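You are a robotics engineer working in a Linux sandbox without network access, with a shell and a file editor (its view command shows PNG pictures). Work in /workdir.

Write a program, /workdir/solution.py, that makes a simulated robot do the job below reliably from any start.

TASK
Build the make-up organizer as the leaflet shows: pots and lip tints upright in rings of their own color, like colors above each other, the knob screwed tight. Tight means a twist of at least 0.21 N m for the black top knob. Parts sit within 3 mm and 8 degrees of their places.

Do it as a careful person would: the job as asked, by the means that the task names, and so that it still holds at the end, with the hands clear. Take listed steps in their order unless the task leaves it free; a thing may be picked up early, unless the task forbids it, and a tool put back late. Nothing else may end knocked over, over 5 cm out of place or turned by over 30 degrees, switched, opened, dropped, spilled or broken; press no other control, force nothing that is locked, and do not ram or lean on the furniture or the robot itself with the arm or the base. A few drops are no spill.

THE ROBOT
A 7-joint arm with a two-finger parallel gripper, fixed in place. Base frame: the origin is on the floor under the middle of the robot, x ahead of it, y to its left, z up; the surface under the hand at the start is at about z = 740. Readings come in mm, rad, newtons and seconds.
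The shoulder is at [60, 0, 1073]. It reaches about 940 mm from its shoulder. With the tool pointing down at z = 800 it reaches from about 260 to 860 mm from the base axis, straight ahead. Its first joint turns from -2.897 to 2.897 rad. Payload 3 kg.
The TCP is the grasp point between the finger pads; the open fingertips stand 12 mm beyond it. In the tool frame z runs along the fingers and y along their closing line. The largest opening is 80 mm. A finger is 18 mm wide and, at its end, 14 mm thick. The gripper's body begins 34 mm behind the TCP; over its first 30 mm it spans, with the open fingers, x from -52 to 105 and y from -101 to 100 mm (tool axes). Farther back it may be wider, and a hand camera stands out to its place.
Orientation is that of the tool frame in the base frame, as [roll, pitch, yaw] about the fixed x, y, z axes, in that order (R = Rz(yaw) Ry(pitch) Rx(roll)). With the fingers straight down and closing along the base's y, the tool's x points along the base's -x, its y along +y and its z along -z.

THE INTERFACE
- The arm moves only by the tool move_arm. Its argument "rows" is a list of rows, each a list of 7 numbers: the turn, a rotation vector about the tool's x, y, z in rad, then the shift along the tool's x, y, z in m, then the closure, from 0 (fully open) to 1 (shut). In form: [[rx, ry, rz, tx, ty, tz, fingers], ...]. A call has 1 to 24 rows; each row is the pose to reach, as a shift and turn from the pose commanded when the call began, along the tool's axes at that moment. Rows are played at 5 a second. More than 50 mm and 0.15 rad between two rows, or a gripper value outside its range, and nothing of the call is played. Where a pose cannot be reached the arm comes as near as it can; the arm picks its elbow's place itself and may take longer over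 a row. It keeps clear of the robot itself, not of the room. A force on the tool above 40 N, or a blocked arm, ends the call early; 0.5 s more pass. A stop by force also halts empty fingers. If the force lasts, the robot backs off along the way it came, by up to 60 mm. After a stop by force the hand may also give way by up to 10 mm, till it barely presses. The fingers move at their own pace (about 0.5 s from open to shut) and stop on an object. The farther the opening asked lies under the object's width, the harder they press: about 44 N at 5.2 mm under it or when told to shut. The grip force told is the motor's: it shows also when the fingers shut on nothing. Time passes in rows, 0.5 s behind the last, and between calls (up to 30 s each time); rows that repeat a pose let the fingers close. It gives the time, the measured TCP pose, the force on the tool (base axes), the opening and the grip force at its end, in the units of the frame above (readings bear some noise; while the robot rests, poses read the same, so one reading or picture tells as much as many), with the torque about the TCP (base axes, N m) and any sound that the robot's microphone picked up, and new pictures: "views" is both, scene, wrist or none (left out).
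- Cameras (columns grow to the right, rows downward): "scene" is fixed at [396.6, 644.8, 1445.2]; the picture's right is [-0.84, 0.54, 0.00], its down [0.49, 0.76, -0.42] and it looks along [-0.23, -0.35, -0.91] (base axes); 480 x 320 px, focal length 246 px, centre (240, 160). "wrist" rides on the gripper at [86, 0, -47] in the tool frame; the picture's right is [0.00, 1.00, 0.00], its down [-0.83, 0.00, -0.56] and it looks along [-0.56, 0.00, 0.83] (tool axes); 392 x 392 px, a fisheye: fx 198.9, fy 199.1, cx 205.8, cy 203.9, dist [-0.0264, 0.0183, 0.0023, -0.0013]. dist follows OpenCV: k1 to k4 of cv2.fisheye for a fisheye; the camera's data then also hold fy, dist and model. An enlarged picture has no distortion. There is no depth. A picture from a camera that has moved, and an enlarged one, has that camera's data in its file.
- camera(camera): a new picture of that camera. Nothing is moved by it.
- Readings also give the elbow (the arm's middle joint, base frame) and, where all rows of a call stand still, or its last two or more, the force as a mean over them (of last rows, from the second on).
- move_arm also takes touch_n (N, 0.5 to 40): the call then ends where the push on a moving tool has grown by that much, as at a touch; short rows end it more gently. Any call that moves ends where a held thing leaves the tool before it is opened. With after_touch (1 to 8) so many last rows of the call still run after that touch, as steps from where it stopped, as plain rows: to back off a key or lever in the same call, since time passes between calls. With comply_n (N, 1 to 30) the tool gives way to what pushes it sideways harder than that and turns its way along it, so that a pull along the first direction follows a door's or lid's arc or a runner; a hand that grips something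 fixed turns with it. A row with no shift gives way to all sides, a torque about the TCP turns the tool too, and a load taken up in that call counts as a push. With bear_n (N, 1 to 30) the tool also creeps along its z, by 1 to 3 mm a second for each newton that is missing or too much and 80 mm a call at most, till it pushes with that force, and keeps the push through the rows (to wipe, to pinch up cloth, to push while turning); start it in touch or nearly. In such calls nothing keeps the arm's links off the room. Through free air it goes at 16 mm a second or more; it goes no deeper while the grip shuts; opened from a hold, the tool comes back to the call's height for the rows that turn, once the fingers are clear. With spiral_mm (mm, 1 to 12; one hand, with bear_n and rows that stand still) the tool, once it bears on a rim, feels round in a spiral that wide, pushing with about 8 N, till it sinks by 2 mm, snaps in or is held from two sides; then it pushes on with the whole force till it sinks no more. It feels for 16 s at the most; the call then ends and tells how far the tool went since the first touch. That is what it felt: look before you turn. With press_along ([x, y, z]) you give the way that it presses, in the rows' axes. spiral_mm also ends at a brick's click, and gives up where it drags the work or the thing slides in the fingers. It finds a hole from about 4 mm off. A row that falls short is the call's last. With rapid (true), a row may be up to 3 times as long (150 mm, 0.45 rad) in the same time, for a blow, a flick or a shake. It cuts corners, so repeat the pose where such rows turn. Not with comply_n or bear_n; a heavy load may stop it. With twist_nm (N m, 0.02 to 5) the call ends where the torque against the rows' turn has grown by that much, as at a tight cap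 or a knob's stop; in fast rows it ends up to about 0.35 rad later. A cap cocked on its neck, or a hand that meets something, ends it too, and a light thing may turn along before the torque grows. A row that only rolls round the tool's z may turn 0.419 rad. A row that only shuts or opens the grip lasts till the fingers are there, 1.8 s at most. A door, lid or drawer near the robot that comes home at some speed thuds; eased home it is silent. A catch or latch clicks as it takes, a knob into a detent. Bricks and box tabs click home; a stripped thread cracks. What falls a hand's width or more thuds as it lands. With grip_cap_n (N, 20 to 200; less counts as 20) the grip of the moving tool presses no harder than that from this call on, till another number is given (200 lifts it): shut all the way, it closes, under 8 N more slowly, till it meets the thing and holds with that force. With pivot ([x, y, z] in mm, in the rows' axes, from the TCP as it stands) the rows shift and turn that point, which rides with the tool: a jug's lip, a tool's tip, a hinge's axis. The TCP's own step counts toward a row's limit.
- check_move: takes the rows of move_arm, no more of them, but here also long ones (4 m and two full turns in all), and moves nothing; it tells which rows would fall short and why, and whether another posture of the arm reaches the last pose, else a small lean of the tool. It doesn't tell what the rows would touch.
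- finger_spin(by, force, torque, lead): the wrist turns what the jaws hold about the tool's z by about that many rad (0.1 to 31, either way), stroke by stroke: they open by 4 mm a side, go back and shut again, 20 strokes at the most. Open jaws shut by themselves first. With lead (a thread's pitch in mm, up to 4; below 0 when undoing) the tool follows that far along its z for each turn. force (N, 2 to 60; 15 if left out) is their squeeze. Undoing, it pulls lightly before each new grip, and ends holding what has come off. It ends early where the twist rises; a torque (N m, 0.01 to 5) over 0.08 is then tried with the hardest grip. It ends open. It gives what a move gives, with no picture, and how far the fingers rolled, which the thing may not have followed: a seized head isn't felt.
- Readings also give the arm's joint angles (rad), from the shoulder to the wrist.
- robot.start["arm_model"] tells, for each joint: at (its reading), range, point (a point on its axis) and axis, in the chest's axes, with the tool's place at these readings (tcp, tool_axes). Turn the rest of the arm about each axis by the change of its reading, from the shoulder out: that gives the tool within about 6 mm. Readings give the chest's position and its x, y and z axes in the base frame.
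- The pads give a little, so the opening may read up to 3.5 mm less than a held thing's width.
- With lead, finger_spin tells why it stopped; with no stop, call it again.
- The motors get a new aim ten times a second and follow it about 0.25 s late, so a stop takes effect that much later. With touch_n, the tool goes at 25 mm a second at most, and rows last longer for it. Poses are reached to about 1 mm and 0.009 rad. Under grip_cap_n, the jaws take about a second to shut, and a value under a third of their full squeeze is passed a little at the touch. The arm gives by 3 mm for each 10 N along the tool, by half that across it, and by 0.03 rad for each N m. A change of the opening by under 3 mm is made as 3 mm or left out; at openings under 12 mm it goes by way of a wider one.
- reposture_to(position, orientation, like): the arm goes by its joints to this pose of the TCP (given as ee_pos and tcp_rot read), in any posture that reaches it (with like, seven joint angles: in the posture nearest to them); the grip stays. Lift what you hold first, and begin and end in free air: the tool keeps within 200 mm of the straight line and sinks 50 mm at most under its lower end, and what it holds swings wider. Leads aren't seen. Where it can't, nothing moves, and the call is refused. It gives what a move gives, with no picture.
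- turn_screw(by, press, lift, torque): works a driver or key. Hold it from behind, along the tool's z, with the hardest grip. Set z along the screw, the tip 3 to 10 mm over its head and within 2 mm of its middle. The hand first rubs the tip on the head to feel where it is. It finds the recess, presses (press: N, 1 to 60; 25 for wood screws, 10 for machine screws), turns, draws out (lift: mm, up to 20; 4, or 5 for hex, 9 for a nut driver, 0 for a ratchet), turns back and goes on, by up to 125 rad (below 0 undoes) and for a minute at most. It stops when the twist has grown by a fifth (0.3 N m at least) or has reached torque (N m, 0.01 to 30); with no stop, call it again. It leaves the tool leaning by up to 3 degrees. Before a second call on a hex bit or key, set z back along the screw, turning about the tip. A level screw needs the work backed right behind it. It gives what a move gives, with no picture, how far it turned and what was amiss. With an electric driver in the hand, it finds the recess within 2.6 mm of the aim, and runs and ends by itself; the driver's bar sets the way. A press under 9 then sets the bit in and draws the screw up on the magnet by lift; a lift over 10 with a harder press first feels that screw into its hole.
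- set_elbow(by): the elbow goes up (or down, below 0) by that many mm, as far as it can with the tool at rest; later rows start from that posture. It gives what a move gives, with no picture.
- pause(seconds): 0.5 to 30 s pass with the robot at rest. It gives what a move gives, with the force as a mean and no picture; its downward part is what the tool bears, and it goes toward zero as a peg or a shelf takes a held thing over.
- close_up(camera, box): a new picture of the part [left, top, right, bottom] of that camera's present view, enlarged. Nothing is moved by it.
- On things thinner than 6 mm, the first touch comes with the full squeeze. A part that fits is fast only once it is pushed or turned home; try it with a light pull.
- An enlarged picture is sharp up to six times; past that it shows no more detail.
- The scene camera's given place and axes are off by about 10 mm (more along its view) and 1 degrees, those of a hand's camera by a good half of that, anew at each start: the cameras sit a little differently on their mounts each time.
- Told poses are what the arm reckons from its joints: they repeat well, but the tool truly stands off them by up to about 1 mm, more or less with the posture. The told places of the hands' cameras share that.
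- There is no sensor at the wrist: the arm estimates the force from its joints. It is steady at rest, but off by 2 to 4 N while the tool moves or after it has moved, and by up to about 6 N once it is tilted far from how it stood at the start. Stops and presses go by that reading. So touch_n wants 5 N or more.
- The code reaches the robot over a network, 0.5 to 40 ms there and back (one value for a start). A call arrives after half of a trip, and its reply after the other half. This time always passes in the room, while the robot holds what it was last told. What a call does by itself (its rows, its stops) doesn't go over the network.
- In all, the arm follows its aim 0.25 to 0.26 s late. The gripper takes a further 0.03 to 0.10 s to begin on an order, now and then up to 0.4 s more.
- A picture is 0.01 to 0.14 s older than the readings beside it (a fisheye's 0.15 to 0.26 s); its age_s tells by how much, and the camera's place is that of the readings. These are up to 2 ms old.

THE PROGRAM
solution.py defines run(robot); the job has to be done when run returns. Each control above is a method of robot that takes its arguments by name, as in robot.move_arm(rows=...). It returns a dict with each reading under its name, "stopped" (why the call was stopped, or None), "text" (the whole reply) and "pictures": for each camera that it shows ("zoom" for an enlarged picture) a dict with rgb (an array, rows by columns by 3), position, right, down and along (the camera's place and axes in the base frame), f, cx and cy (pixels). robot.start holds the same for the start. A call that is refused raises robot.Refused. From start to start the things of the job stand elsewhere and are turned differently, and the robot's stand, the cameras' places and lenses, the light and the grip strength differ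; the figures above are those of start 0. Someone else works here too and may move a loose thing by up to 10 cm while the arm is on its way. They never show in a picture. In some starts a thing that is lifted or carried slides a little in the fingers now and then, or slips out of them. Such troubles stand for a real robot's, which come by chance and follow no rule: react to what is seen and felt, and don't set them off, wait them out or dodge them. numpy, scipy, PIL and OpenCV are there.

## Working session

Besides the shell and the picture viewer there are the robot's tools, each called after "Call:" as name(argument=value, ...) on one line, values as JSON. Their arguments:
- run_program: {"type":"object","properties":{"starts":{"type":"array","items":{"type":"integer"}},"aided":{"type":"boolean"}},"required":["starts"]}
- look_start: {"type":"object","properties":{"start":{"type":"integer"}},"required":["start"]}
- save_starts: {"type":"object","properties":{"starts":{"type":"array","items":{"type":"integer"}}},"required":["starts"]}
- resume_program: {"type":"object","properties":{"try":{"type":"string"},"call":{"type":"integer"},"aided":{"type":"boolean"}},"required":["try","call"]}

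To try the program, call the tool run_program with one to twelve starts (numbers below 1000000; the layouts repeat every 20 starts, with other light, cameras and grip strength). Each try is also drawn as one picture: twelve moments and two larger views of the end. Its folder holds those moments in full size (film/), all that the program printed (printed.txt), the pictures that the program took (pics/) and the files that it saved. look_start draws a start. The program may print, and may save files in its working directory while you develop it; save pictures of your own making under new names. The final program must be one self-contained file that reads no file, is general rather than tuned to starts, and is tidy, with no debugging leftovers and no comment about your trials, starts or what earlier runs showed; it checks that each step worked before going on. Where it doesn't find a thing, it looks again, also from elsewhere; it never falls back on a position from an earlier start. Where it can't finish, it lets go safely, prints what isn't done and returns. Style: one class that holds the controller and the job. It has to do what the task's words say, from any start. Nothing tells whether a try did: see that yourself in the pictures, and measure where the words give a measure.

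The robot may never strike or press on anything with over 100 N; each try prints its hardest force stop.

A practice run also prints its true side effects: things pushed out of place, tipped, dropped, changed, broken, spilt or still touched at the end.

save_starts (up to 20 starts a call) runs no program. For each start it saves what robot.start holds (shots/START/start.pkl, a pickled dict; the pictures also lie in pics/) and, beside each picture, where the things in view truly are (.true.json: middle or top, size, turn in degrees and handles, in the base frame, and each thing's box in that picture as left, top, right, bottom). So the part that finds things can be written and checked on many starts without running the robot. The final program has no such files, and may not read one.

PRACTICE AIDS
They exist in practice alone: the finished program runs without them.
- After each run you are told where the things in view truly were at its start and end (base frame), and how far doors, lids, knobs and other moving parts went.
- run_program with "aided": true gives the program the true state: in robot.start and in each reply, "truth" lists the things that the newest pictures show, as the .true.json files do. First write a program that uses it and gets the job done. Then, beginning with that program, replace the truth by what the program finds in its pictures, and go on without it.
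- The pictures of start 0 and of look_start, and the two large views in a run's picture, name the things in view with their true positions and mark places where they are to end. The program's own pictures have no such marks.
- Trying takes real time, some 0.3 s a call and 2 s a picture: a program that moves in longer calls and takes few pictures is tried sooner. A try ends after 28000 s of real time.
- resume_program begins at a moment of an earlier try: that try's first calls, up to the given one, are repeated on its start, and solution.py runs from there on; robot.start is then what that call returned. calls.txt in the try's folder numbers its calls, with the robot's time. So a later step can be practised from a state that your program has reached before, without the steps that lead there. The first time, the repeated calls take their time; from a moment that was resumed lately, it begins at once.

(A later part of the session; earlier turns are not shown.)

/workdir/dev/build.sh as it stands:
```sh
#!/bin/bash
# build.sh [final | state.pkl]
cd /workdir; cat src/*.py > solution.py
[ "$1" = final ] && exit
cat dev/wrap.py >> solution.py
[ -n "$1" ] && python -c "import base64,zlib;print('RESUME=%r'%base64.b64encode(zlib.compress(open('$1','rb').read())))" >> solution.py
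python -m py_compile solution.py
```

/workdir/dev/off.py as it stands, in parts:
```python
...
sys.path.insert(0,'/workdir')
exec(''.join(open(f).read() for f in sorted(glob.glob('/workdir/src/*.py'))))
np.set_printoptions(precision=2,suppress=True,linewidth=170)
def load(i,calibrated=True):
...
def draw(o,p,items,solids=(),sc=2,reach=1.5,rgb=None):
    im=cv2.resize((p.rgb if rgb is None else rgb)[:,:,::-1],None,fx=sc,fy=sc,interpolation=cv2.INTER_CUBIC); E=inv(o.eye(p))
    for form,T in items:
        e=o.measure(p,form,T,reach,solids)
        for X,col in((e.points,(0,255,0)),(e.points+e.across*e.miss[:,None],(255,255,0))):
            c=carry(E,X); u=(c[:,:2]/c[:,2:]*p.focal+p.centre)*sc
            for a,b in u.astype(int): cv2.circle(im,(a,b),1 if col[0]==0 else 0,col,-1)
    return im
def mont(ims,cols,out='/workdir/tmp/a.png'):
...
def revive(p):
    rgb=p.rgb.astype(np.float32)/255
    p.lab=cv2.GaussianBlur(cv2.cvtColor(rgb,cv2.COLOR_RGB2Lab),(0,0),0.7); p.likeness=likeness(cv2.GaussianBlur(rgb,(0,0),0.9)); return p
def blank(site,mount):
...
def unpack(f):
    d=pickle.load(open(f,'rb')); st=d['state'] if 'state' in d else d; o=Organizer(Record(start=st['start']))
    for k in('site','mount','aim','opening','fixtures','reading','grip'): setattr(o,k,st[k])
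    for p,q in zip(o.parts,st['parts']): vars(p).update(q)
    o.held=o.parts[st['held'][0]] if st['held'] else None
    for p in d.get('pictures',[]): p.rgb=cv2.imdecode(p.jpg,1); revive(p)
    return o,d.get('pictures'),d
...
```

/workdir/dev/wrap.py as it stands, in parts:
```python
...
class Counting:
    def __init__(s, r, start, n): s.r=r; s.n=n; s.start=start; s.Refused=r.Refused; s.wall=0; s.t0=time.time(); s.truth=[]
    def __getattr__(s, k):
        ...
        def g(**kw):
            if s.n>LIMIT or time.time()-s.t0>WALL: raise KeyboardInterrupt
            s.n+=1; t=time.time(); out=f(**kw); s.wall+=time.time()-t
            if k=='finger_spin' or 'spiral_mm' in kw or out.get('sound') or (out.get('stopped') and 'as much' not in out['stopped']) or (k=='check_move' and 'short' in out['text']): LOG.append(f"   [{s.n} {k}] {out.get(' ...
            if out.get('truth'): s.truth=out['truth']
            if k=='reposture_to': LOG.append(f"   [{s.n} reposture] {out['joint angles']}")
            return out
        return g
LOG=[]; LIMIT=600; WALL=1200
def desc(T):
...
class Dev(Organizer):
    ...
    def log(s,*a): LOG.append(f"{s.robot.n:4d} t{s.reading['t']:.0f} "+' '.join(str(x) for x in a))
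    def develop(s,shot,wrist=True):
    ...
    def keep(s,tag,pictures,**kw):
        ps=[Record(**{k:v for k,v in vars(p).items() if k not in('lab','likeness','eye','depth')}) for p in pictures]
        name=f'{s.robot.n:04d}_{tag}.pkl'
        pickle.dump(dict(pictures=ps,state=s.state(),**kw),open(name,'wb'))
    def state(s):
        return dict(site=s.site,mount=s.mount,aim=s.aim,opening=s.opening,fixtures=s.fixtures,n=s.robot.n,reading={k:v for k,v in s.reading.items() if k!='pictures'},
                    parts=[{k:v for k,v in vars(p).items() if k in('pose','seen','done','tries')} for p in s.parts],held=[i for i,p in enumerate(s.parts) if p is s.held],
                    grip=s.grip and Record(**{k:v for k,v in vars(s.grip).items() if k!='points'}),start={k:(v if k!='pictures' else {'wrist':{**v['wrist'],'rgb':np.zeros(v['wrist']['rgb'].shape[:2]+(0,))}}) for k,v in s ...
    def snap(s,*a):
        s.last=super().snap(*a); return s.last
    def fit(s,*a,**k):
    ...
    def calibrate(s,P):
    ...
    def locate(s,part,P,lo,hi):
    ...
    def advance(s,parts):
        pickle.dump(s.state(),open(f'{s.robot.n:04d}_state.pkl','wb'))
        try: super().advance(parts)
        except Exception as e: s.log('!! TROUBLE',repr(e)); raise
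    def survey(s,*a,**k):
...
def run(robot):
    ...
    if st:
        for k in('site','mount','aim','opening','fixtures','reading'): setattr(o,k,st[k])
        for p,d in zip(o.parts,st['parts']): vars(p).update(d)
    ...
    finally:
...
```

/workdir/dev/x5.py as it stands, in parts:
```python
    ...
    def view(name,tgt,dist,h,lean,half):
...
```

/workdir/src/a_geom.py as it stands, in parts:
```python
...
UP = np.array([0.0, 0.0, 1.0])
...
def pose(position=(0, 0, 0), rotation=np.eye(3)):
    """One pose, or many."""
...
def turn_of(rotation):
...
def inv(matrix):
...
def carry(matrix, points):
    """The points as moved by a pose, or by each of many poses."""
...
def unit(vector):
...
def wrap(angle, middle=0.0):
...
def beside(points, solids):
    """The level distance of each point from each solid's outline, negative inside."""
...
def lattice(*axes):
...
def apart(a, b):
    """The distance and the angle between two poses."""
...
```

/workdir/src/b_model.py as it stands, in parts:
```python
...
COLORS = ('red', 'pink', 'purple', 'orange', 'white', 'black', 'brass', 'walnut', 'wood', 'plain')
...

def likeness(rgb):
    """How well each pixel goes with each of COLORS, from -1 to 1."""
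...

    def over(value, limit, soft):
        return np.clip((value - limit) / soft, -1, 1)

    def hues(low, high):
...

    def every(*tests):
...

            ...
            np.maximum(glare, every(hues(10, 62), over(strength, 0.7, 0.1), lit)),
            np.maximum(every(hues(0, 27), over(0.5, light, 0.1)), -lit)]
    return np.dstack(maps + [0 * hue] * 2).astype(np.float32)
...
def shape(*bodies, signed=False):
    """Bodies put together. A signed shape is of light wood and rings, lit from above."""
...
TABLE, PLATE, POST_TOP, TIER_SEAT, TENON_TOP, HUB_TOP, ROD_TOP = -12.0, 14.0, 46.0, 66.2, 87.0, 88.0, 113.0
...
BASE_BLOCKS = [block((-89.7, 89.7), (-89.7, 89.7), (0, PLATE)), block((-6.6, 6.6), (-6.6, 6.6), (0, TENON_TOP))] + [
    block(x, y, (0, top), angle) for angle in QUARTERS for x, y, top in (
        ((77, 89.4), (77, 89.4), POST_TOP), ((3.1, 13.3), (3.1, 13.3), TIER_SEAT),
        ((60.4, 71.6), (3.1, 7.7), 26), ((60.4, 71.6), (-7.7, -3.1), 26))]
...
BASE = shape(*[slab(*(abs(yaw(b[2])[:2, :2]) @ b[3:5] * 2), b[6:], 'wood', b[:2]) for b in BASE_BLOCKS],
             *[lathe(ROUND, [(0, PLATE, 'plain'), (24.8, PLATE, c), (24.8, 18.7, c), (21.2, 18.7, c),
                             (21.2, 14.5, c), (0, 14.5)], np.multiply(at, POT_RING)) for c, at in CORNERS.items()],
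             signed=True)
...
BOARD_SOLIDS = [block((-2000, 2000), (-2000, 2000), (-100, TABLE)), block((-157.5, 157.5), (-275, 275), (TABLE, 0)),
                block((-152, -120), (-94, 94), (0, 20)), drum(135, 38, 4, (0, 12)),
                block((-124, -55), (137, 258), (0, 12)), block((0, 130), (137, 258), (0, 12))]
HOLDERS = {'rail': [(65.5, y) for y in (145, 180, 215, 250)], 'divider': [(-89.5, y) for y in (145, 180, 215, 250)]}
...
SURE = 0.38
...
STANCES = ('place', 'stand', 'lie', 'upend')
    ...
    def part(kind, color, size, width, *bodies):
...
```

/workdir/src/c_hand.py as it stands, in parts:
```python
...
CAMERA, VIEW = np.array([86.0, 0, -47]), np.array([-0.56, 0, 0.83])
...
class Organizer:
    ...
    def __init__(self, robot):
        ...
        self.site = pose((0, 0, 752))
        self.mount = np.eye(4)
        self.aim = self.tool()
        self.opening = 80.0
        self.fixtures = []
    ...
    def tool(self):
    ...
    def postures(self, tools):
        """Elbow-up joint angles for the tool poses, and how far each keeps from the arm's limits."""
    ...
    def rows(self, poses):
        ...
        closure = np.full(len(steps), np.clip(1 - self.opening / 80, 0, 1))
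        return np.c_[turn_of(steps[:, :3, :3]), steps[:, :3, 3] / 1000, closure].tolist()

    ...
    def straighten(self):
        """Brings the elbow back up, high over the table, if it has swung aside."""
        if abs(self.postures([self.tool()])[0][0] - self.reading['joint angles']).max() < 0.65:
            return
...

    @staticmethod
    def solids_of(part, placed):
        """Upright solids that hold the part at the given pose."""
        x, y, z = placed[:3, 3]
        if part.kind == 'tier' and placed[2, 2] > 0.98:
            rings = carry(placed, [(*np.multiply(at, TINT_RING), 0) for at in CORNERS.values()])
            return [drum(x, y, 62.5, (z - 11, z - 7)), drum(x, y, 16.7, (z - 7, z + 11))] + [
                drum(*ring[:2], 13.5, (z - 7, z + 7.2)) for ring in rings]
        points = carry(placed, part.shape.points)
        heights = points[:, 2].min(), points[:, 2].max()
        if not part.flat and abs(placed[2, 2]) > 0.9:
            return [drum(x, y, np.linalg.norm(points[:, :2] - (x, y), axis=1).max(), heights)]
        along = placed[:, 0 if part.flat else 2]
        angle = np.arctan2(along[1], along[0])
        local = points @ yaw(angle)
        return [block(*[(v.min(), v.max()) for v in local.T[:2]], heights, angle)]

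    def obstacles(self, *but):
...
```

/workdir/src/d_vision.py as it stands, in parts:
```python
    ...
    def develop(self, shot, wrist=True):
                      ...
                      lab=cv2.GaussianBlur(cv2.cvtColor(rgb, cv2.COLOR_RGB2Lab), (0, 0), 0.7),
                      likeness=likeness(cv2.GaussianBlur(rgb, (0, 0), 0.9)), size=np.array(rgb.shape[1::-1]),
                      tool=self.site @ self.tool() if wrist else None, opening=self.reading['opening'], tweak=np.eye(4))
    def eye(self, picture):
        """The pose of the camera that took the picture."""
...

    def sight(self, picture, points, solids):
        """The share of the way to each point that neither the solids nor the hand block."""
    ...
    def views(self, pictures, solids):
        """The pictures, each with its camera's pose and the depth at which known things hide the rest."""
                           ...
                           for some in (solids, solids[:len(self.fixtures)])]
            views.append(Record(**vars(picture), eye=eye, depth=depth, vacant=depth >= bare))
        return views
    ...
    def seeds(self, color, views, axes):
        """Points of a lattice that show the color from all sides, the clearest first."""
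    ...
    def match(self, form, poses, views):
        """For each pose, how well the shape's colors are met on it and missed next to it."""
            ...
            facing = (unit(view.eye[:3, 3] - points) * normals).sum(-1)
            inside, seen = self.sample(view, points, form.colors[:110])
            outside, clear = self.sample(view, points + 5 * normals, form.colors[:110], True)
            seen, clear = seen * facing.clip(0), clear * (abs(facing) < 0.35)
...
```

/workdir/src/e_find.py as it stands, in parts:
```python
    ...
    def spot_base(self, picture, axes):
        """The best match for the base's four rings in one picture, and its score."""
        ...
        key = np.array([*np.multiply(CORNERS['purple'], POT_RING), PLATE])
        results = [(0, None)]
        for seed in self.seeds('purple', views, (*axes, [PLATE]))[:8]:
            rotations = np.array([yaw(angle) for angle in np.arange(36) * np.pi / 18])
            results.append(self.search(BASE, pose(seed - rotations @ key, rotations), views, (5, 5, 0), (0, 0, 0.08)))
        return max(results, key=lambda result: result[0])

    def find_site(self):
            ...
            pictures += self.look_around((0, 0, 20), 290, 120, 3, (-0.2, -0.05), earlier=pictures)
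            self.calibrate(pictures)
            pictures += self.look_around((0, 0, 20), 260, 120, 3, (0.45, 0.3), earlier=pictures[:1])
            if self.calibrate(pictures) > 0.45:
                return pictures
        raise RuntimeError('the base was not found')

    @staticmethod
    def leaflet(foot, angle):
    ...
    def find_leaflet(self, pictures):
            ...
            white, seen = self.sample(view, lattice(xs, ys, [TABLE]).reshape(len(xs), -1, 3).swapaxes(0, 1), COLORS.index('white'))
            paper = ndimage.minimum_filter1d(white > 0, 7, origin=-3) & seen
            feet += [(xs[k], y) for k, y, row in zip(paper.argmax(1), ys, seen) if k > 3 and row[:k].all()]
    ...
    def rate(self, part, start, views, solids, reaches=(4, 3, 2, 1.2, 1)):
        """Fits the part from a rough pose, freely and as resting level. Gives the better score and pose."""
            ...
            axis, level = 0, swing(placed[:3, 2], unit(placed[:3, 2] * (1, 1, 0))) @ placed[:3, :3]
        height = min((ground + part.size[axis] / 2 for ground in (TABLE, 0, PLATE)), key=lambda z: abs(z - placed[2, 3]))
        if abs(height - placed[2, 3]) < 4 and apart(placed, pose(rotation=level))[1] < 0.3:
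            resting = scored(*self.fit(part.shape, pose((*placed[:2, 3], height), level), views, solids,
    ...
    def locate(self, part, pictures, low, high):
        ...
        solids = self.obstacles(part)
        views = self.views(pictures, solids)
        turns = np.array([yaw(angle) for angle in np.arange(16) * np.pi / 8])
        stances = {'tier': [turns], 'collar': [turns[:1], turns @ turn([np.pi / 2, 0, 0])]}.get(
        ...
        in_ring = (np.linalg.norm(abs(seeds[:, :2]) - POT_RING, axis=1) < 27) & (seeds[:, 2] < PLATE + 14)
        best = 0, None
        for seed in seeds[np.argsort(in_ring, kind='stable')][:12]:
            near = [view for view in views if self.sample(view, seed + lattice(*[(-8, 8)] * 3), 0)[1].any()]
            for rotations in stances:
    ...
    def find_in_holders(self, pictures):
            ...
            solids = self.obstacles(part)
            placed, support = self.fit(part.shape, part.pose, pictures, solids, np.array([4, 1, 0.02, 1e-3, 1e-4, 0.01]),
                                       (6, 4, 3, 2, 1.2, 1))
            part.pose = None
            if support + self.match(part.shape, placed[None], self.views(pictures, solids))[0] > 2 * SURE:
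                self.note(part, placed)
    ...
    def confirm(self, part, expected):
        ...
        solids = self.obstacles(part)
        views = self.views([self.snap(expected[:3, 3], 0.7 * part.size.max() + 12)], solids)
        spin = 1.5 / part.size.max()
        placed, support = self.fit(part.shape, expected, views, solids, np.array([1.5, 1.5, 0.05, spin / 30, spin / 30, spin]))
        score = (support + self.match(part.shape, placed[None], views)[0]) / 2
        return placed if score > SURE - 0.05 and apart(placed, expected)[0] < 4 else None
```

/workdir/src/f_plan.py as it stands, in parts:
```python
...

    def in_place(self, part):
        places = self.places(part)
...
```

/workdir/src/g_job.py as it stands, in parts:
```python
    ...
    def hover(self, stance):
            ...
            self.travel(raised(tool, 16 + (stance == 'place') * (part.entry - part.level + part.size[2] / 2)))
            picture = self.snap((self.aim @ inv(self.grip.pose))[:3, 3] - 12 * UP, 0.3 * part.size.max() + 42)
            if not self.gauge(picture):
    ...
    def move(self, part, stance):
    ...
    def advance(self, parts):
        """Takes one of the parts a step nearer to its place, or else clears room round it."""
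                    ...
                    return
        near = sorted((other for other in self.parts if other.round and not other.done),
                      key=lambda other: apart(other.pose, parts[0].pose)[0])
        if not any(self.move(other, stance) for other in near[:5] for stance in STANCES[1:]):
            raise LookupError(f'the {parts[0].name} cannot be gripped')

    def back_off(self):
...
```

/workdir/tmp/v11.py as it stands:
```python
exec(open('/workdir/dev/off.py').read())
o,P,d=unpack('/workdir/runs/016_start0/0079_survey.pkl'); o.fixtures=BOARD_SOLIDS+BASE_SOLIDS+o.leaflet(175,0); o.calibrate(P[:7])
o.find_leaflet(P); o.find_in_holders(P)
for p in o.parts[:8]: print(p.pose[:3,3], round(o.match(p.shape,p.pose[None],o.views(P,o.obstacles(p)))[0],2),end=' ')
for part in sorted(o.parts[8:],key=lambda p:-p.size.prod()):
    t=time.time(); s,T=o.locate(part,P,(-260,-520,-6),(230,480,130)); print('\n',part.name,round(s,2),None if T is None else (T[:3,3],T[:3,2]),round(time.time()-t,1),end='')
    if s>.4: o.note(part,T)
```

```bash
cd /workdir && cut -c1-190 runs/019_start1/log.txt | grep -v "check_move" | head -70; grep -c check_move runs/019_start1/log.txt; grep check_move runs/019_start1/log.txt | head -5;  awk '{print $4}' runs/019_start1/calls.txt | sort | uniq -c
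```

```text
   [13 reposture] [1.225, 0.002, -0.866, 2.222, 0.054, 0.948, -2.236]
   [16 reposture] [1.225, 0.003, -0.866, 2.224, 0.056, 0.944, -2.238]
  18 t30 calibrate 0.05 [473.4  238.83 751.78] [ 6.   -3.75  5.84]
  29 t49 calibrate 0.04 [467.81 241.66 755.78] [ 4.54 -7.45 13.43]
  48 t74 calibrate 0.75 [355.38 428.17 750.93] [-1.21 -1.07 15.89]
   [57 reposture] [1.037, 0.106, -0.026, 2.059, -0.162, 1.232, -0.49]
  60 t93 calibrate 0.79 [355.43 427.99 751.28] [-1.11 -0.74 15.41]
 115 t179 leaflet 206 0.03
 115 t179 holders [(0.57, 65.1), (0.53, 65.0), (0.56, 64.9), (0.49, 64.8), (0.54, -90.1), (0.58, -90.1), (0.56, -90.0), (0.54, -89.8)]
 115 t179 locate tier 0.44 [  89.4 -208.6   12.6] ax[0. 0. 1.] yaw-30.4 3.9s
 125 t212 locate tier 0.41 [  89.4 -209.    12.9] ax[-0.  0.  1.] yaw-30.5 1.0s
 125 t212 locate red pot 0.65 [ -51.4 -301.7    6.2] ax[-0.01  0.    1.  ] yaw-28.2 2.6s
 125 t212 locate purple pot 0.77 [ -39.9 -144.7   17. ] ax[-0.  0.  1.] yaw62.0 2.7s
 125 t212 locate pink pot 0.81 [-175.3   10.4    4.5] ax[0. 0. 1.] yaw156.9 2.7s
 125 t212 locate orange pot 0.68 [-137.5 -239.9   18.1] ax[-0.  0.  1.] yaw111.0 3.3s
 125 t212 locate red tint 0.63 [-183.1  187.5   23.7] ax[0. 0. 1.] yaw121.2 2.7s
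 125 t212 locate purple tint 0.7 [-112.2  116.7   35.8] ax[0. 0. 1.] yaw109.5 2.6s
 125 t212 locate pink tint 0.74 [-177.6 -116.9   24. ] ax[-0.  0.  1.] yaw179.2 2.5s
 125 t212 locate orange tint 0.69 [-184.2   83.7   23.6] ax[ 0. -0.  1.] yaw160.8 2.5s
 125 t212 locate black knob 0.51 [133.6 -40.   11.6] ax[-0. -0.  1.] yaw109.1 9.9s
 125 t212 locate brass collar 0.55 [151.9  35.1   7.7] ax[0. 0. 1.] yaw-30.8 8.5s
 126 t212 PLAN walnut rail place risk 7.1 w5 at [-49.   0.  15.] lean -0.00 head 0 1.0s
 130 t250 confirm walnut rail FAIL sup 0.76 match -0.24 d [ 0.5 -0.9 -0. ] -1
 130 t250 !! TROUBLE RuntimeError('the walnut rail is not where it was')
 142 t269 locate walnut rail 0.54 [ 64.6 250.   15. ] ax[0. 0. 1.] yaw-0.0 2.3s
 153 t289 locate walnut rail 0.43 [ 65.  184.4  15. ] ax[-0. -0.  1.] yaw-179.9 2.4s
 153 t289 PLAN walnut rail place none 0.1s
 153 t289 PLAN walnut rail place none 0.1s
 154 t289 PLAN walnut rail place risk 7.1 w5 at [-49.  -0.  15.] lean 0.00 head 0 0.8s
 158 t298 confirm walnut rail FAIL sup 0.74 match -0.30 d [ 0.6 -0.8 -0. ] -3
 158 t298 !! TROUBLE RuntimeError('the walnut rail is not where it was')
 170 t318 locate walnut rail 0.49 [ 65.  250.1  15.1] ax[-0.  0.  1.] yaw179.9 2.6s
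 181 t338 locate walnut rail 0.5 [ 85.5 161.6  24.8] ax[ 0.01  0.98 -0.2 ] yaw-179.5 2.0s
 181 t338 PLAN walnut rail place none 0.1s
 181 t338 PLAN walnut rail place none 0.1s
   [183 reposture] [1.215, 0.421, 0.065, 1.663, 0.314, 1.056, 1.515]
 187 t345 PLAN walnut rail place risk 6.9 w5 at [-41.5  -0.   15. ] lean -0.00 head 0 2.0s
 191 t353 confirm walnut rail ok sup 0.75 match 0.05 d [ 0.6 -0.7 -0. ] 0
 197 t362 gauge  sup 0.77 d [-0.3 -0.1  0.3] [ 1.  1. -2.] wide 0.79 [-1.3 -0.1  0.8] [ 0. -4. -2.]  TRUE[-0.6  0.3 -0.8] tilt 0/0
 197 t362 hover place [ 0. 81. 29.] lean 0.00 head -0
 197 t362 align sup 0.70 [ 0.2 -1.1 -0.2] [-0. -1.  0.]
 199 t366 settle 2 [-0.2 -0.  -0. ] [ 1. -3.  3.]
 200 t369 height [0.1 0.  0.3] F [1.4 0.3 1.6] M [0.05 0.25 0.11]
 204 t373 confirm walnut rail ok sup 0.74 match 0.24 d [ 1.3 -0.8  0. ] 0
 204 t373 == delivered walnut rail place True 
 204 t373 PLAN walnut rail place none 0.1s
 204 t373 PLAN walnut rail place none 0.1s
 204 t373 PLAN walnut rail stand none 0.1s
 204 t373 PLAN walnut rail stand none 0.1s
 204 t373 PLAN walnut rail stand none 0.1s
 204 t373 PLAN walnut rail lie none 0.1s
 204 t373 PLAN walnut rail lie none 0.1s
 204 t373 PLAN walnut rail lie none 0.1s
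 204 t373 PLAN walnut rail upend none 0.1s
 204 t373 PLAN walnut rail upend none 0.1s
 204 t373 PLAN walnut rail upend none 0.1s
 205 t373 PLAN brass collar stand risk 7.0 w22 at [-0.  0. 10.] lean 0.00 head 15 1.0s
 208 t381 confirm brass collar ok sup 0.87 match 0.72 d [ 1.1 -0.7  0. ] 6
 215 t393 gauge  sup 0.86 d [-0.  -0.4 -0.3] [ 0. -0.  0.] wide 0.86 [ 0.2 -0.4 -0.4] [ 0. -1.  0.]  TRUE[-0.1 -0.7  0.3] tilt 0/0
 215 t393 hover stand [ 42. 405.  -5.] lean 0.00 head 30
 230 t415 locate brass collar 0.64 [ 39.4 405.   -5.4] ax[ 0. -0.  1.] yaw2.8 0.4s
 230 t415 == delivered brass collar stand False [ 39.4 405.   -5.4] ax[ 0. -0.  1.] yaw2.8
 230 t415 PLAN walnut rail place none 0.1s
 230 t415 PLAN walnut rail place none 0.1s
 230 t415 PLAN walnut rail stand none 0.1s
 230 t415 PLAN walnut rail stand none 0.1s
 230 t415 PLAN walnut rail stand none 0.2s
 230 t415 PLAN walnut rail lie none 0.1s
 230 t415 PLAN walnut rail lie none 0.1s
 230 t415 PLAN walnut rail lie none 0.2s
4
   [37 check_move] None | None | would fall short: row 5, 6, 7 (row 5: joint 7 at its end (1 is at the shoulder); short by 4.0 mm and 0.663 rad; another 
   [184 check_move] None | None | would fall short: row 5, 6, 7, 8, 9, 10, 11 (row 5: joint 7 at its end (1 is at the shoulder); short by 6.0 mm and 1.361
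   [185 check_move] None | None | would fall short: row 5, 6, 7, 8, 9, 10, 11 (row 5: joint 7 at its end (1 is at the shoulder); short by 6.0 mm and 1.396
   [186 check_move] None | None | would fall short: row 5, 6, 7, 8, 9, 10, 11 (row 5: joint 7 at its end (1 is at the shoulder); short by 5.0 mm and 1.361
      2 camera
    115 check_move
    127 close_up
    351 move_arm
      6 reposture_to
```

```bash
cd /workdir && cat > tmp/v12.py <<'E'
exec(open('/workdir/dev/off.py').read())
ims=[]
for f in('0130_confirm','0197_gauge','0204_confirm','0153_locate'):
    o,P,d=unpack(f'/workdir/runs/019_start1/{f}.pkl'); ims.append(P[0].rgb[:,:,::-1])
for f in sorted(glob.glob('/workdir/runs/019_start1/pics/*.png'))[:4]: ims.append(cv2.resize(cv2.imread(f),(392,392))); print(f)
mont(ims,4)
E
python tmp/v12.py
```

```text
/workdir/runs/019_start1/pics/000_scene.png
/workdir/runs/019_start1/pics/000_wrist.png
/workdir/runs/019_start1/pics/001_scene.png
/workdir/runs/019_start1/pics/004_zoom.png
```

View /workdir/tmp/a.png

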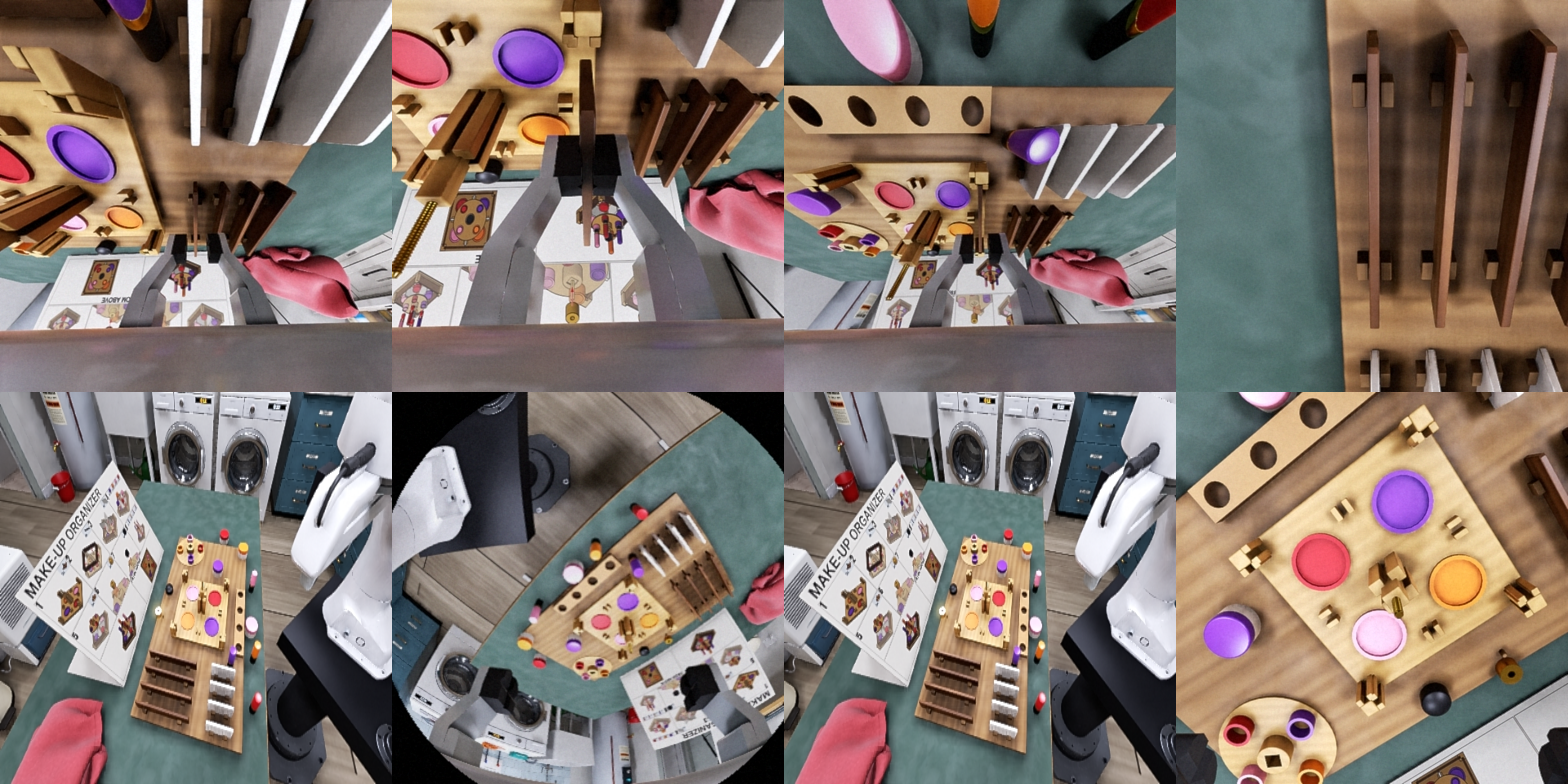

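```bash
cd /workdir && cat > tmp/v13.py <<'E'
exec(open('/workdir/dev/off.py').read())
import json
def px(o,P,pts,sol,normal=None):
    out=[]
    for p in P:
        E=o.eye(p); c=carry(inv(E),pts); u=c[:,:2]/c[:,2:].clip(1)*p.focal+p.centre; ok=((u>2)&(u<390)).all(1)&(c[:,2]>1)&(o.sight(p,pts,sol)>1)
        if normal is not None: ok&=unit(E[:3,3]-pts)@normal>.3
        out.append(cv2.GaussianBlur(p.rgb,(0,0),.9)[u[ok,1].astype(int),u[ok,0].astype(int)])
    h=cv2.cvtColor(np.vstack(out)[None].astype(np.float32)/255,cv2.COLOR_RGB2HSV)[0]; h[:,0]=(h[:,0]+180)%360-180
    q=np.percentile(h,(10,50,90),axis=0); return 'h%3d%3d%3d s%3d%3d%3d v%3d%3d%3d'%(*q[:,0],*q[:,1]*100,*q[:,2]*100)
for i in range(20):
    o,P,st,B=load(i); P=list(P.values())
    for k,p in enumerate(o.parts[:8]): p.pose=pose((*HOLDERS[p.kind][k%4],p.size[2]/2))
    sol=o.obstacles()
    print('%2d'%i,'board',px(o,P,lattice(np.r_[-115:-95:5,95:120:5],np.arange(-120,100,8),[0.]),sol),'|plate',px(o,P,lattice([-80,80],np.r_[-60:-10:4,10:60:4],[14.]),sol),'|top',px(o,P,lattice(np.arange(0,130,4),[145,180,215],[30.]),sol),'|side',px(o,P,lattice(np.arange(25,105,4),[142.4],[8,15,22.]),sol,np.array([0,-1,0])))
d='/workdir/runs/019_start1/pics/004_zoom'; j=json.load(open(d+'.json')); j['rgb']=cv2.imread(d+'.png')[:,:,::-1].copy()
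o,P,dd=unpack('/workdir/runs/019_start1/0115_survey.pkl'); p=o.develop(j,wrist=False); V=o.views([p],[])
print(o.seeds('purple',V,[np.arange(-150,150,4)]*2+[[PLATE]])[:8]); print(o.match(BASE,np.eye(4)[None],V)); print([ (round(s,2),T[:2,3].round()) for s,T in (o.spot_base(p,[np.arange(-150,150,4)]*2) for _ in range(4))])
E
python tmp/v13.py
```

```text
 0 board h 26 28 32 s 39 45 51 v 42 52 62 |plate h 37 39 41 s 28 39 45 v 69 77 85 |top h 17 20 22 s 37 44 52 v 39 48 56 |side h 19 21 23 s 86 89 92 v 16 19 21
 1 board h 23 26 31 s 36 41 48 v 49 62 74 |plate h 36 38 40 s 25 33 41 v 81 91 97 |top h 15 19 21 s 34 43 50 v 50 60 66 |side h 19 21 22 s 85 87 90 v 19 21 23
 2 board h 27 29 34 s 42 46 53 v 48 59 69 |plate h 40 42 43 s 29 38 46 v 77 84 90 |top h 19 22 23 s 38 45 53 v 45 56 66 |side h 20 22 23 s 87 90 93 v 19 21 24
 3 board h 26 28 31 s 40 46 54 v 43 54 65 |plate h 37 39 41 s 29 39 46 v 78 84 88 |top h 18 21 22 s 39 46 54 v 39 48 56 |side h 20 22 23 s 86 89 91 v 18 20 21
 4 board h 26 28 31 s 45 50 56 v 49 59 72 |plate h 38 39 41 s 33 41 48 v 76 85 94 |top h 19 21 22 s 42 49 58 v 41 54 66 |side h 18 20 21 s 88 91 93 v 18 21 24
 5 board h 26 28 33 s 34 39 47 v 46 59 69 |plate h 38 40 41 s 25 33 40 v 79 87 93 |top h 17 20 22 s 33 41 48 v 41 51 61 |side h 20 22 23 s 84 86 89 v 17 19 21
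 6 board h 25 28 32 s 40 46 53 v 48 60 69 |plate h 37 39 41 s 28 38 46 v 77 84 90 |top h 17 20 22 s 38 47 54 v 45 54 60 |side h 19 21 22 s 87 89 92 v 19 21 23
 7 board h 23 26 30 s 42 48 56 v 44 63 75 |plate h 34 36 38 s 32 43 50 v 87 96100 |top h 17 19 21 s 42 48 55 v 48 61 71 |side h 20 21 21 s 86 88 90 v 23 25 27
 8 board h 27 29 33 s 43 50 56 v 45 58 73 |plate h 39 41 42 s 30 44 51 v 78 85 98 |top h  1 22 23 s 42 51 58 v 41 53 61 |side h-84 19 22 s 64 89 93 v 16 20 59
 9 board h 25 27 31 s 39 45 52 v 54 66 81 |plate h 37 39 42 s 25 37 44 v 87 95100 |top h 16 19 21 s 36 45 54 v 46 57 69 |side h 20 21 22 s 85 88 90 v 21 23 27
10 board h 23 25 28 s 44 49 56 v 42 52 63 |plate h 33 35 37 s 34 43 50 v 73 78 83 |top h 16 18 20 s 42 49 57 v 38 47 56 |side h 17 18 20 s 88 91 94 v 16 18 20
11 board h 26 28 33 s 48 55 60 v 63 77 87 |plate h 38 41 47 s 29 43 51 v 87 99100 |top h 20 22 24 s 49 55 61 v 62 73 83 |side h 20 21 21 s 87 89 91 v 32 36 40
12 board h 25 28 32 s 40 46 53 v 52 66 78 |plate h 38 40 44 s 27 37 44 v 85 93100 |top h 18 21 22 s 37 45 54 v 52 60 68 |side h 20 21 22 s 85 87 90 v 24 27 29
13 board h 23 26 30 s 43 52 58 v 41 58 74 |plate h 35 37 38 s 30 45 53 v 77 88 95 |top h 17 19 21 s 44 51 57 v 45 52 62 |side h 19 20 21 s 87 89 93 v 19 23 26
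14 board h 29 31 35 s 43 48 54 v 50 61 73 |plate h 41 42 43 s 29 40 47 v 78 85 93 |top h 22 24 26 s 37 46 55 v 49 60 65 |side h 21 22 23 s 88 90 92 v 21 23 26
15 board h 27 28 32 s 46 51 58 v 39 52 67 |plate h 37 40 41 s 35 46 54 v 72 83 90 |top h 19 21 23 s 41 48 57 v 40 49 56 |side h 16 19 20 s 89 91 94 v 15 18 20
16 board h 29 32 35 s 34 40 48 v 51 60 70 |plate h 42 43 44 s 27 32 41 v 81 87 92 |top h-12 22 24 s 28 38 51 v 45 56 65 |side h-83 13 20 s 64 88 93 v  7 14 40
17 board h 27 28 31 s 45 50 58 v 42 58 68 |plate h 37 39 40 s 37 45 52 v 79 87 93 |top h 20 22 23 s 39 47 55 v 50 57 65 |side h 18 19 20 s 89 91 93 v 16 18 20
18 board h 26 28 33 s 41 47 53 v 61 76 88 |plate h 39 48 59 s 19 34 44 v 98100100 |top h 18 21 23 s 38 46 53 v 61 70 78 |side h 21 21 22 s 86 88 89 v 25 27 29
19 board h 26 29 34 s 37 48 57 v 49 64 77 |plate h 36 40 41 s 21 40 47 v 82 90 94 |top h 19 21 23 s 44 50 56 v 47 58 66 |side h 22 23 23 s 83 86 88 v 26 29 32
[[ -54. -150.   14.]
 [ -30.   46.   14.]
 [ -42.   30.   14.]
 [ -62.   38.   14.]
 [ -62.   54.   14.]
 [ -86.  -46.   14.]
 [ -90. -102.   14.]
 [ -26.  -78.   14.]]
[0.52]
[(np.float64(0.65), array([-2.,  3.])), (np.float64(0.65), array([-2.,  2.])), (np.float64(0.65), array([-4.,  2.])), (np.float64(0.65), array([-2.,  2.]))]
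```

```bash
cd /workdir && cat > dev/ed.py <<'E'
def sub(p,a,b,n=1):
    s=open(p).read(); assert s.count(a)>=1,(p,a); open(p,'w').write(s.replace(a,b) if n==0 else s.replace(a,b,n))
def span(p,a,b,new):
    s=open(p).read(); i=s.index(a); j=s.index(b,i); open(p,'w').write(s[:i]+new+s[j:])
A,B,C,D,E,F,G=['/workdir/src/'+n+'.py' for n in('a_geom','b_model','c_hand','d_vision','e_find','f_plan','g_job')]; W='/workdir/dev/wrap.py'
E
python - <<'X'
exec(open('/workdir/dev/ed.py').read())
span(B,'def likeness(rgb):','    def over(','''def likeness(hsv, board_hue):
    """How well each pixel goes with each of COLORS, from -1 to 1."""
    hue, strength, light = cv2.split(hsv)
    hue = (hue + 180) % 360 - 180

''')
sub(B,"np.maximum(every(hues(0, 27), over(0.5, light, 0.1)), -lit)]","""np.max([every(hues(0, 27), over(0.42, light, 0.08), over(strength, 0.65, 0.1)), -lit,
                    every(hues(-5, board_hue - 3.3), over(0.66, strength, 0.1), over(strength, 0.12, 0.05))], 0)]""")
sub(D,"likeness=likeness(cv2.GaussianBlur(rgb, (0, 0), 0.9)), size=","hsv=cv2.cvtColor(cv2.GaussianBlur(rgb, (0, 0), 0.9), cv2.COLOR_RGB2HSV), size=")
sub(D,"views.append(Record(**vars(picture), eye=eye, depth=depth, vacant=depth >= bare))","""views.append(Record(**vars(picture), eye=eye, depth=depth, vacant=depth >= bare,
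                                likeness=likeness(picture.hsv, self.board_hue)))""")
span(D,'    def snap(','    def sight(','''    def snap(self, points, margin):
        """An enlarged picture, by the hand camera, of the points with a margin round them."""
        lens = self.robot.start['pictures']['wrist']
        camera = self.tool() @ pose(CAMERA, np.c_[(0, 1, 0), np.cross(unit(VIEW), (0, 1, 0)), unit(VIEW)]) @ self.mount
        rays = carry(inv(camera), np.atleast_2d(points))
        pixels = [lens['cx'], lens['cy']] + lens['f'] * unit(rays[:, :2]) * np.arccos(unit(rays)[:, 2:])
        room = lens['f'] * np.arctan2(margin, np.linalg.norm(rays, axis=1, keepdims=True))
        low, high = (pixels - room).min(0), (pixels + room).max(0)
        half = np.clip((high - low).max() / 2, 33, 130)
        middle = np.clip((low + high) / 2, half, np.array(lens['rgb'].shape[1::-1]) - half)
        box = [int(side) for side in (*(middle - half), *(middle + half))]
        return self.develop(self.robot.close_up(camera='wrist', box=box)['pictures']['zoom'])

''')
span(D,'    @staticmethod\n    def sample(','    # ----','''    @staticmethod
    def pixels(view, points):
        """The rows and columns at which the points appear, and which of them are in plain view."""
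        local = carry(inv(view.eye), points)
        pixels = local[..., :2] / local[..., 2:].clip(1) * view.focal + view.centre
        seen = ((pixels >= 0) & (pixels < view.size)).all(-1) & (local[..., 2] > 1)
        u, v = np.moveaxis((pixels * seen[..., None]).astype(int), -1, 0)
        return v, u, seen & (local[..., 2] < view.depth[u // 4, v // 4] + 4)

    def sample(self, view, points, colors):
        """The likeness of the points' pixels to their colors, and how much each counts: a pixel
        that may show a known part says little."""
        v, u, seen = self.pixels(view, points)
        return view.likeness[v, u, colors], seen * np.where(view.vacant[u // 4, v // 4], 1, 0.1)

''')
sub(D,"form.colors[:110], True)","form.colors[:110])")
sub(E,"if self.sample(view, seed + lattice(*[(-8, 8)] * 3), 0)[1].any()]","if self.pixels(view, seed + lattice(*[(-8, 8)] * 3))[2].any()]")
sub(E,"            paper = ndimage","            seen = seen > 0\n            paper = ndimage")
sub(E,"        return max(results, key=lambda result: result[0])","""        return max([(0, None)] + [result for result in results if self.pixels(views[0], carry(result[1], BASE.skin))[2].mean() > 0.8],
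                   key=lambda result: result[0])""")
sub(E,"        results = [(0, None)]\n","        results = []\n")
sub(E,"""            if self.calibrate(pictures) > 0.45:
""","""            if self.calibrate(pictures) > 0.45:
                board = lattice(np.r_[-115:-95:5, 95:120:5], np.arange(-120, 100, 8), [0])
                self.board_hue = np.median(np.concatenate([view.hsv[v, u, 0][seen] for view in self.views(pictures, self.fixtures)
                                                           for v, u, seen in [self.pixels(view, board)]]))
""")
sub(E,"""            self.calibrate(pictures)
""","""            if self.calibrate(pictures) < 0.25:
                continue
""")
sub(C,"        self.mount = np.eye(4)\n","        self.mount = np.eye(4)\n        self.board_hue = 28.0\n")
sub(E,"""            placed, support = self.fit(part.shape, part.pose, pictures, solids,""","""            views = self.views(pictures, solids)
            placed, support = self.fit(part.shape, part.pose, views, solids,""")
sub(E,"self.match(part.shape, placed[None], self.views(pictures, solids))[0] > 2","self.match(part.shape, placed[None], views)[0] > 2")
sub(E,"self.snap(expected[:3, 3], 0.7 * part.size.max() + 12)","self.snap(carry(expected, part.shape.points), 14)")
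sub(G,"picture = self.snap((self.aim @ inv(self.grip.pose))[:3, 3] - 12 * UP, 0.3 * part.size.max() + 42)","""points = carry(self.aim @ inv(self.grip.pose), part.shape.points)
            picture = self.snap(np.vstack([points, points - 18 * UP]), 26 if part.round else 14)""")
sub(E,"""        best = 0, None
""","""        best = max([(0, None)] + [self.rate(part, placed, views, solids) for placed in self.slots(part)
                                  if (placed[:3, 3] > low).all() and (placed[:3, 3] < high).all()], key=lambda result: result[0])
""")
sub(F,"    def in_place(self","""    def slots(self, part):
        \"\"\"The poses in which a rail or divider would stand in a free slot of its holder.\"\"\"
        taken = [other.pose[:3, 3] for other in self.parts if other.flat and other.pose is not None and other is not part]
        return [pose(middle) for middle in [(*at, part.size[2] / 2) for at in HOLDERS.get(part.kind, ())]
                if all(np.linalg.norm(middle - other) > 15 for other in taken)]

    def in_place(self""")
span(C,"        if abs(self.postures([self.tool()])","        spot =","""        angles = np.array(self.reading['joint angles'])
        if abs(angles[1]) < 0.15 or abs(self.postures([self.tool()])[0][0] - angles).max() < 0.65:
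            return
""")
sub(C,"        return np.c_[turn_of(steps[:, :3, :3]), steps[:, :3, 3] / 1000, closure].tolist()","""        turns = turn_of(steps[:, :3, :3])
        for last, this in zip(turns, turns[1:]):
            this += unit(this) * 2 * np.pi * np.round((last - this) @ unit(this) / (2 * np.pi))
        return np.c_[turns, steps[:, :3, 3] / 1000, closure].tolist()""")
sub(W,"('lab','likeness','eye','depth')","('lab','hsv','likeness','eye','depth','vacant')")
sub(W,"return dict(site=s.site,","return dict(board_hue=s.board_hue,site=s.site,")
sub(W,"for k in('site','mount',","for k in('board_hue','site','mount',")
O='/workdir/dev/off.py'
sub(O,"p.likeness=likeness(cv2.GaussianBlur(rgb,(0,0),0.9)); return p","p.hsv=cv2.cvtColor(cv2.GaussianBlur(rgb,(0,0),0.9),cv2.COLOR_RGB2HSV); return p")
sub(O,"    for p,q in zip(o.parts,st['parts'])","    o.board_hue=st.get('board_hue',27.5)\n    for p,q in zip(o.parts,st['parts'])")
sub(O,"E=inv(o.eye(p))\n    for form,T,col,solids","E=inv(o.eye(p)); p=o.views([p],[])[0]\n    for form,T,col,solids")
X
cat > tmp/v14.py <<'E'
exec(open('/workdir/dev/off.py').read())
for f in sorted(glob.glob('/workdir/runs/01[69]*/*_confirm.pkl')):
    o,P,d=unpack(f); part=min((p for p in o.parts if p.name==d['part']),key=lambda p:0 if p.pose is None else apart(p.pose,d['expected'])[0]); o.board_hue=26 if '019' in f else 28
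    print(f[-28:],part.name,round(d['result'][0],2),o.match(part.shape,d['result'][1][None],o.views(P,o.obstacles(part))).round(2))
for f in('016_start0/0417','019_start1/0142','019_start1/0153','019_start1/0181'):
    o,P,d=unpack(f'/workdir/runs/{f}_locate.pkl'); part=[p for p in o.parts if p.flat and p.pose is None][0]; o.board_hue=26 if '019' in f else 28
    s,T=o.locate(part,P,*d['box']); print(f,round(s,2),None if T is None else (T[:3,3],T[:3,2]),[p.pose is not None and p.pose[:3,3].round().tolist() for p in o.parts[:4]])
E
python tmp/v14.py; python tmp/v11.py
```

```text
/016_start0/0398_confirm.pkl walnut rail 0.64 [0.1]
/016_start0/0431_confirm.pkl walnut rail 0.61 [0.19]
/016_start0/0491_confirm.pkl walnut rail 0.5 [0.23]
/016_start0/0506_confirm.pkl walnut rail 0.22 [-0.42]
/016_start0/1024_confirm.pkl pink tint 0.8 [0.67]
/016_start0/1380_confirm.pkl orange tint 0.68 [0.64]
/019_start1/0130_confirm.pkl walnut rail 0.76 [0.1]
/019_start1/0158_confirm.pkl walnut rail 0.74 [0.08]
/019_start1/0191_confirm.pkl walnut rail 0.75 [0.14]
/019_start1/0204_confirm.pkl walnut rail 0.74 [-0.04]
/019_start1/0208_confirm.pkl brass collar 0.87 [0.72]
/019_start1/0237_confirm.pkl purple tint 0.77 [0.43]
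/019_start1/0264_confirm.pkl brass collar 0.87 [0.39]
/019_start1/0290_confirm.pkl brass collar 0.88 [0.39]
/019_start1/0316_confirm.pkl brass collar 0.87 [0.42]
/019_start1/0342_confirm.pkl brass collar 0.86 [0.42]
/019_start1/0392_confirm.pkl brass collar 0.87 [0.21]
/019_start1/0418_confirm.pkl brass collar 0.87 [0.19]
/019_start1/0444_confirm.pkl brass collar 0.87 [0.22]
/019_start1/0470_confirm.pkl brass collar 0.89 [0.19]
/019_start1/0496_confirm.pkl brass collar 0.89 [0.15]
/019_start1/0522_confirm.pkl brass collar 0.88 [0.19]
/019_start1/0548_confirm.pkl brass collar 0.88 [0.22]
/019_start1/0574_confirm.pkl brass collar 0.88 [0.2]
/019_start1/0600_confirm.pkl brass collar 0.88 [0.23]
016_start0/0417 0.48 (array([ 28.02, 142.55,  20.19]), array([ 0.07, -0.99, -0.13])) [False, [64.0, 181.0, 16.0], [64.0, 216.0, 16.0], [65.0, 251.0, 16.0]]
019_start1/0142 0.64 (array([ 64.32, 145.07,  15.3 ]), array([ 0., -0.,  1.])) [False, [65.0, 180.0, 15.0], [65.0, 215.0, 15.0], [65.0, 250.0, 15.0]]
019_start1/0153 0.42 (array([ 94.52, 153.17,  28.99]), array([-0., -0.,  1.])) [False, [65.0, 180.0, 15.0], [65.0, 215.0, 15.0], [65.0, 250.0, 15.0]]
019_start1/0181 0.51 (array([ 64.52, 214.83,  14.81]), array([0., 0., 1.])) [[65.0, 184.0, 15.0], [65.0, 180.0, 15.0], False, [65.0, 250.0, 15.0]]
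[ 65.07 145.02  15.03] 0.56 [ 65.   180.03  15.02] 0.58 [ 64.89 215.22  15.01] 0.64 [ 64.9  250.29  15.  ] 0.59 [-90.24 145.15  23.04] 0.62 [-90.25 179.98  23.03] 0.57 [-90.22 215.02  23.02] 0.5 [-90.25 250.01  23.03] 0.81 
 tier 0.42 (array([  81.27, -189.75,   10.82]), array([0., 0., 1.])) 4.5
 red pot 0.59 (array([-137.63, -319.23,    3.84]), array([-0., -0.,  1.])) 5.1
 purple pot 0.76 (array([ -30.69, -181.64,   16.05]), array([-0., -0.,  1.])) 3.1
 pink pot 0.84 (array([-118.65, -144.69,   16.16]), array([ 0., -0.,  1.])) 3.3
 orange pot 0.49 (array([  -0.92, -308.52,    3.88]), array([0., 0., 1.])) 12.0
 red tint 0.75 (array([-179.55, -144.54,   23.23]), array([ 0., -0.,  1.])) 3.2
 purple tint 0.84 (array([-174.52,  -44.96,   23.35]), array([-0., -0.,  1.])) 3.6
 pink tint 0.7 (array([-214.9 ,  -97.83,   -2.29]), array([-1.  , -0.01, -0.  ])) 3.7
 orange tint 0.72 (array([-152.23,  124.98,   35.49]), array([0., 0., 1.])) 3.6
 black knob 0.57 (array([151.53, 101.67,  11.58]), array([-0.,  0.,  1.])) 7.5
 brass collar 0.72 (array([128.09,  -0.09,   7.37]), array([ 0., -0.,  1.])) 3.5
```

```bash
cd /workdir && python - <<'X'
exec(open('/workdir/dev/ed.py').read())
span(E,"        score = (support + self.match(part.shape, placed[None], views)[0]) / 2\n        return placed if","\0","") if 0 else None
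sub(E,"""        score = (support + self.match(part.shape, placed[None], views)[0]) / 2
        return placed if score > SURE - 0.05 and apart(placed, expected)[0] < 4 else None""","""        score = 0.75 * support + 0.25 * self.match(part.shape, placed[None], views)[0]
        return placed if score > SURE and apart(placed, expected)[0] < 4 else None""")
sub(E,"""        height = min((ground + part.size[axis] / 2 for ground in (TABLE, 0, PLATE)), key=lambda z: abs(z - placed[2, 3]))
""","""        grounds = np.array(BOARD_SOLIDS[:2] + BASE_BLOCKS[:1])
        height = grounds[beside(placed[None, :3, 3], grounds)[0] < 0, 7].max() + part.size[axis] / 2
""")
sub(G,"""        near = sorted((other for other in self.parts if other.round and not other.done),
                      key=lambda other: apart(other.pose, parts[0].pose)[0])
        if not any(self.move(other, stance) for other in near[:5] for stance in STANCES[1:]):
            raise LookupError(f'the {parts[0].name} cannot be gripped')
""","""        distances = [(apart(other.pose, part.pose)[0], k) for k, other in enumerate(self.parts) for part in parts
                     if other.round and other.pose is not None and not other.done and other is not part]
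        if not any(self.move(self.parts[k], stance) for distance, k in sorted(distances) if distance < 170 for stance in STANCES[1:]):
            raise LookupError(f'the {parts[0].name} cannot be gripped')
""")
sub(W,"for k in('board_hue','site','mount','aim','opening','fixtures','reading'): setattr(o,k,st[k])","for k in('board_hue','site','mount','aim','opening','fixtures','reading'): setattr(o,k,st.get(k,26))")
sub(W,"if s.n>LIMIT or","if s.n>LIMIT+s.n0 or"); sub(W,"s.t0=time.time();","s.t0=time.time(); s.n0=n;")
sub(W,"        try: super().advance(parts)","        s.troubles=getattr(s,'troubles',0)\n        if s.troubles>TROUBLES: raise KeyboardInterrupt\n        try: super().advance(parts)")
sub(W,"s.log('!! TROUBLE',repr(e)); raise","s.log('!! TROUBLE',repr(e)); s.troubles+=1; raise")
sub(W,"LIMIT=600; WALL=1200","LIMIT=520; WALL=1200; TROUBLES=3")
X
ls runs/019_start1/*state* | head -2; dev/build.sh runs/019_start1/0125_state.pkl
```

```text
runs/019_start1/0125_state.pkl
runs/019_start1/0131_state.pkl
```

Call:
resume_program(try="019_start1", call=125, aided=true)

```text
start 1: the program ran to its end; ended at 1032 s after 385 calls; force stops 0; side effects: mo lip orange is still touched; picture: runs/020_start1/film.png
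truly, at the start (base frame, mm): long side rail middle [226.0, 651.0, 767.0], turned 45.0 degrees; white divider middle [117.0, 541.0, 775.0], turned 45.0 degrees; long side rail middle [251.0, 626.0, 767.0], turned 45.0 degrees; white divider middle [141.0, 516.0, 775.0], turned 45.0 degrees; long side rail middle [276.0, 601.0, 767.0], turned 45.0 degrees; white divider middle [166.0, 491.0, 775.0], turned 45.0 degrees; long side rail middle [300.0, 576.0, 767.0], turned 45.0 degrees; white divider middle [191.0, 467.0, 775.0], turned 45.0 degrees; red blush pot middle [534.0, 178.0, 756.0], turned -71.0 degrees; pink blush pot middle [226.0, 311.0, 756.0], turned 39.0 degrees; orange blush pot middle [429.0, 161.0, 768.0], turned -171.0 degrees; purple blush pot middle [431.0, 297.0, 768.0], turned -45.0 degrees; round upper tier middle [568.0, 343.0, 763.0], turned -75.0 degrees; brass collar middle [440.0, 560.0, 759.0], turned -24.0 degrees; red lip tint middle [95.0, 431.0, 775.0], turned -59.0 degrees; pink lip tint middle [314.0, 219.0, 775.0], turned 105.0 degrees
truly, at the end (base frame, mm): long side rail middle [300.0, 370.0, 781.0], turned -45.0 degrees; white divider middle [326.0, 459.0, 789.0], turned 135.0 degrees; long side rail middle [414.0, 485.0, 781.0], turned 135.0 degrees; white divider middle [326.0, 397.0, 789.0], turned -135.0 degrees; long side rail middle [414.0, 370.0, 781.0], turned 45.0 degrees; white divider middle [387.0, 398.0, 789.0], turned -45.0 degrees; long side rail middle [300.0, 485.0, 781.0], turned 45.0 degrees; white divider middle [387.0, 459.0, 789.0], turned 45.0 degrees; red blush pot middle [357.0, 369.0, 782.0], turned -161.0 degrees; orange blush pot middle [357.0, 488.0, 782.0], turned -171.0 degrees; purple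 blush pot middle [298.0, 428.0, 782.0], turned 135.0 degrees; round upper tier middle [357.0, 428.0, 829.0], turned -46.0 degrees; red lip tint middle [357.0, 384.0, 857.0], turned -74.0 degrees; pink lip tint middle [402.0, 428.0, 857.0], turned 105.0 degrees; orange lip tint middle [359.0, 474.0, 886.0], turned -91.0 degrees; purple lip tint middle [312.0, 429.0, 857.0], turned -103.0 degrees
ABORTED
calls 510 sim 1032s wall 1205s in calls 1136s; missed 0 slid 0 fail 0
```

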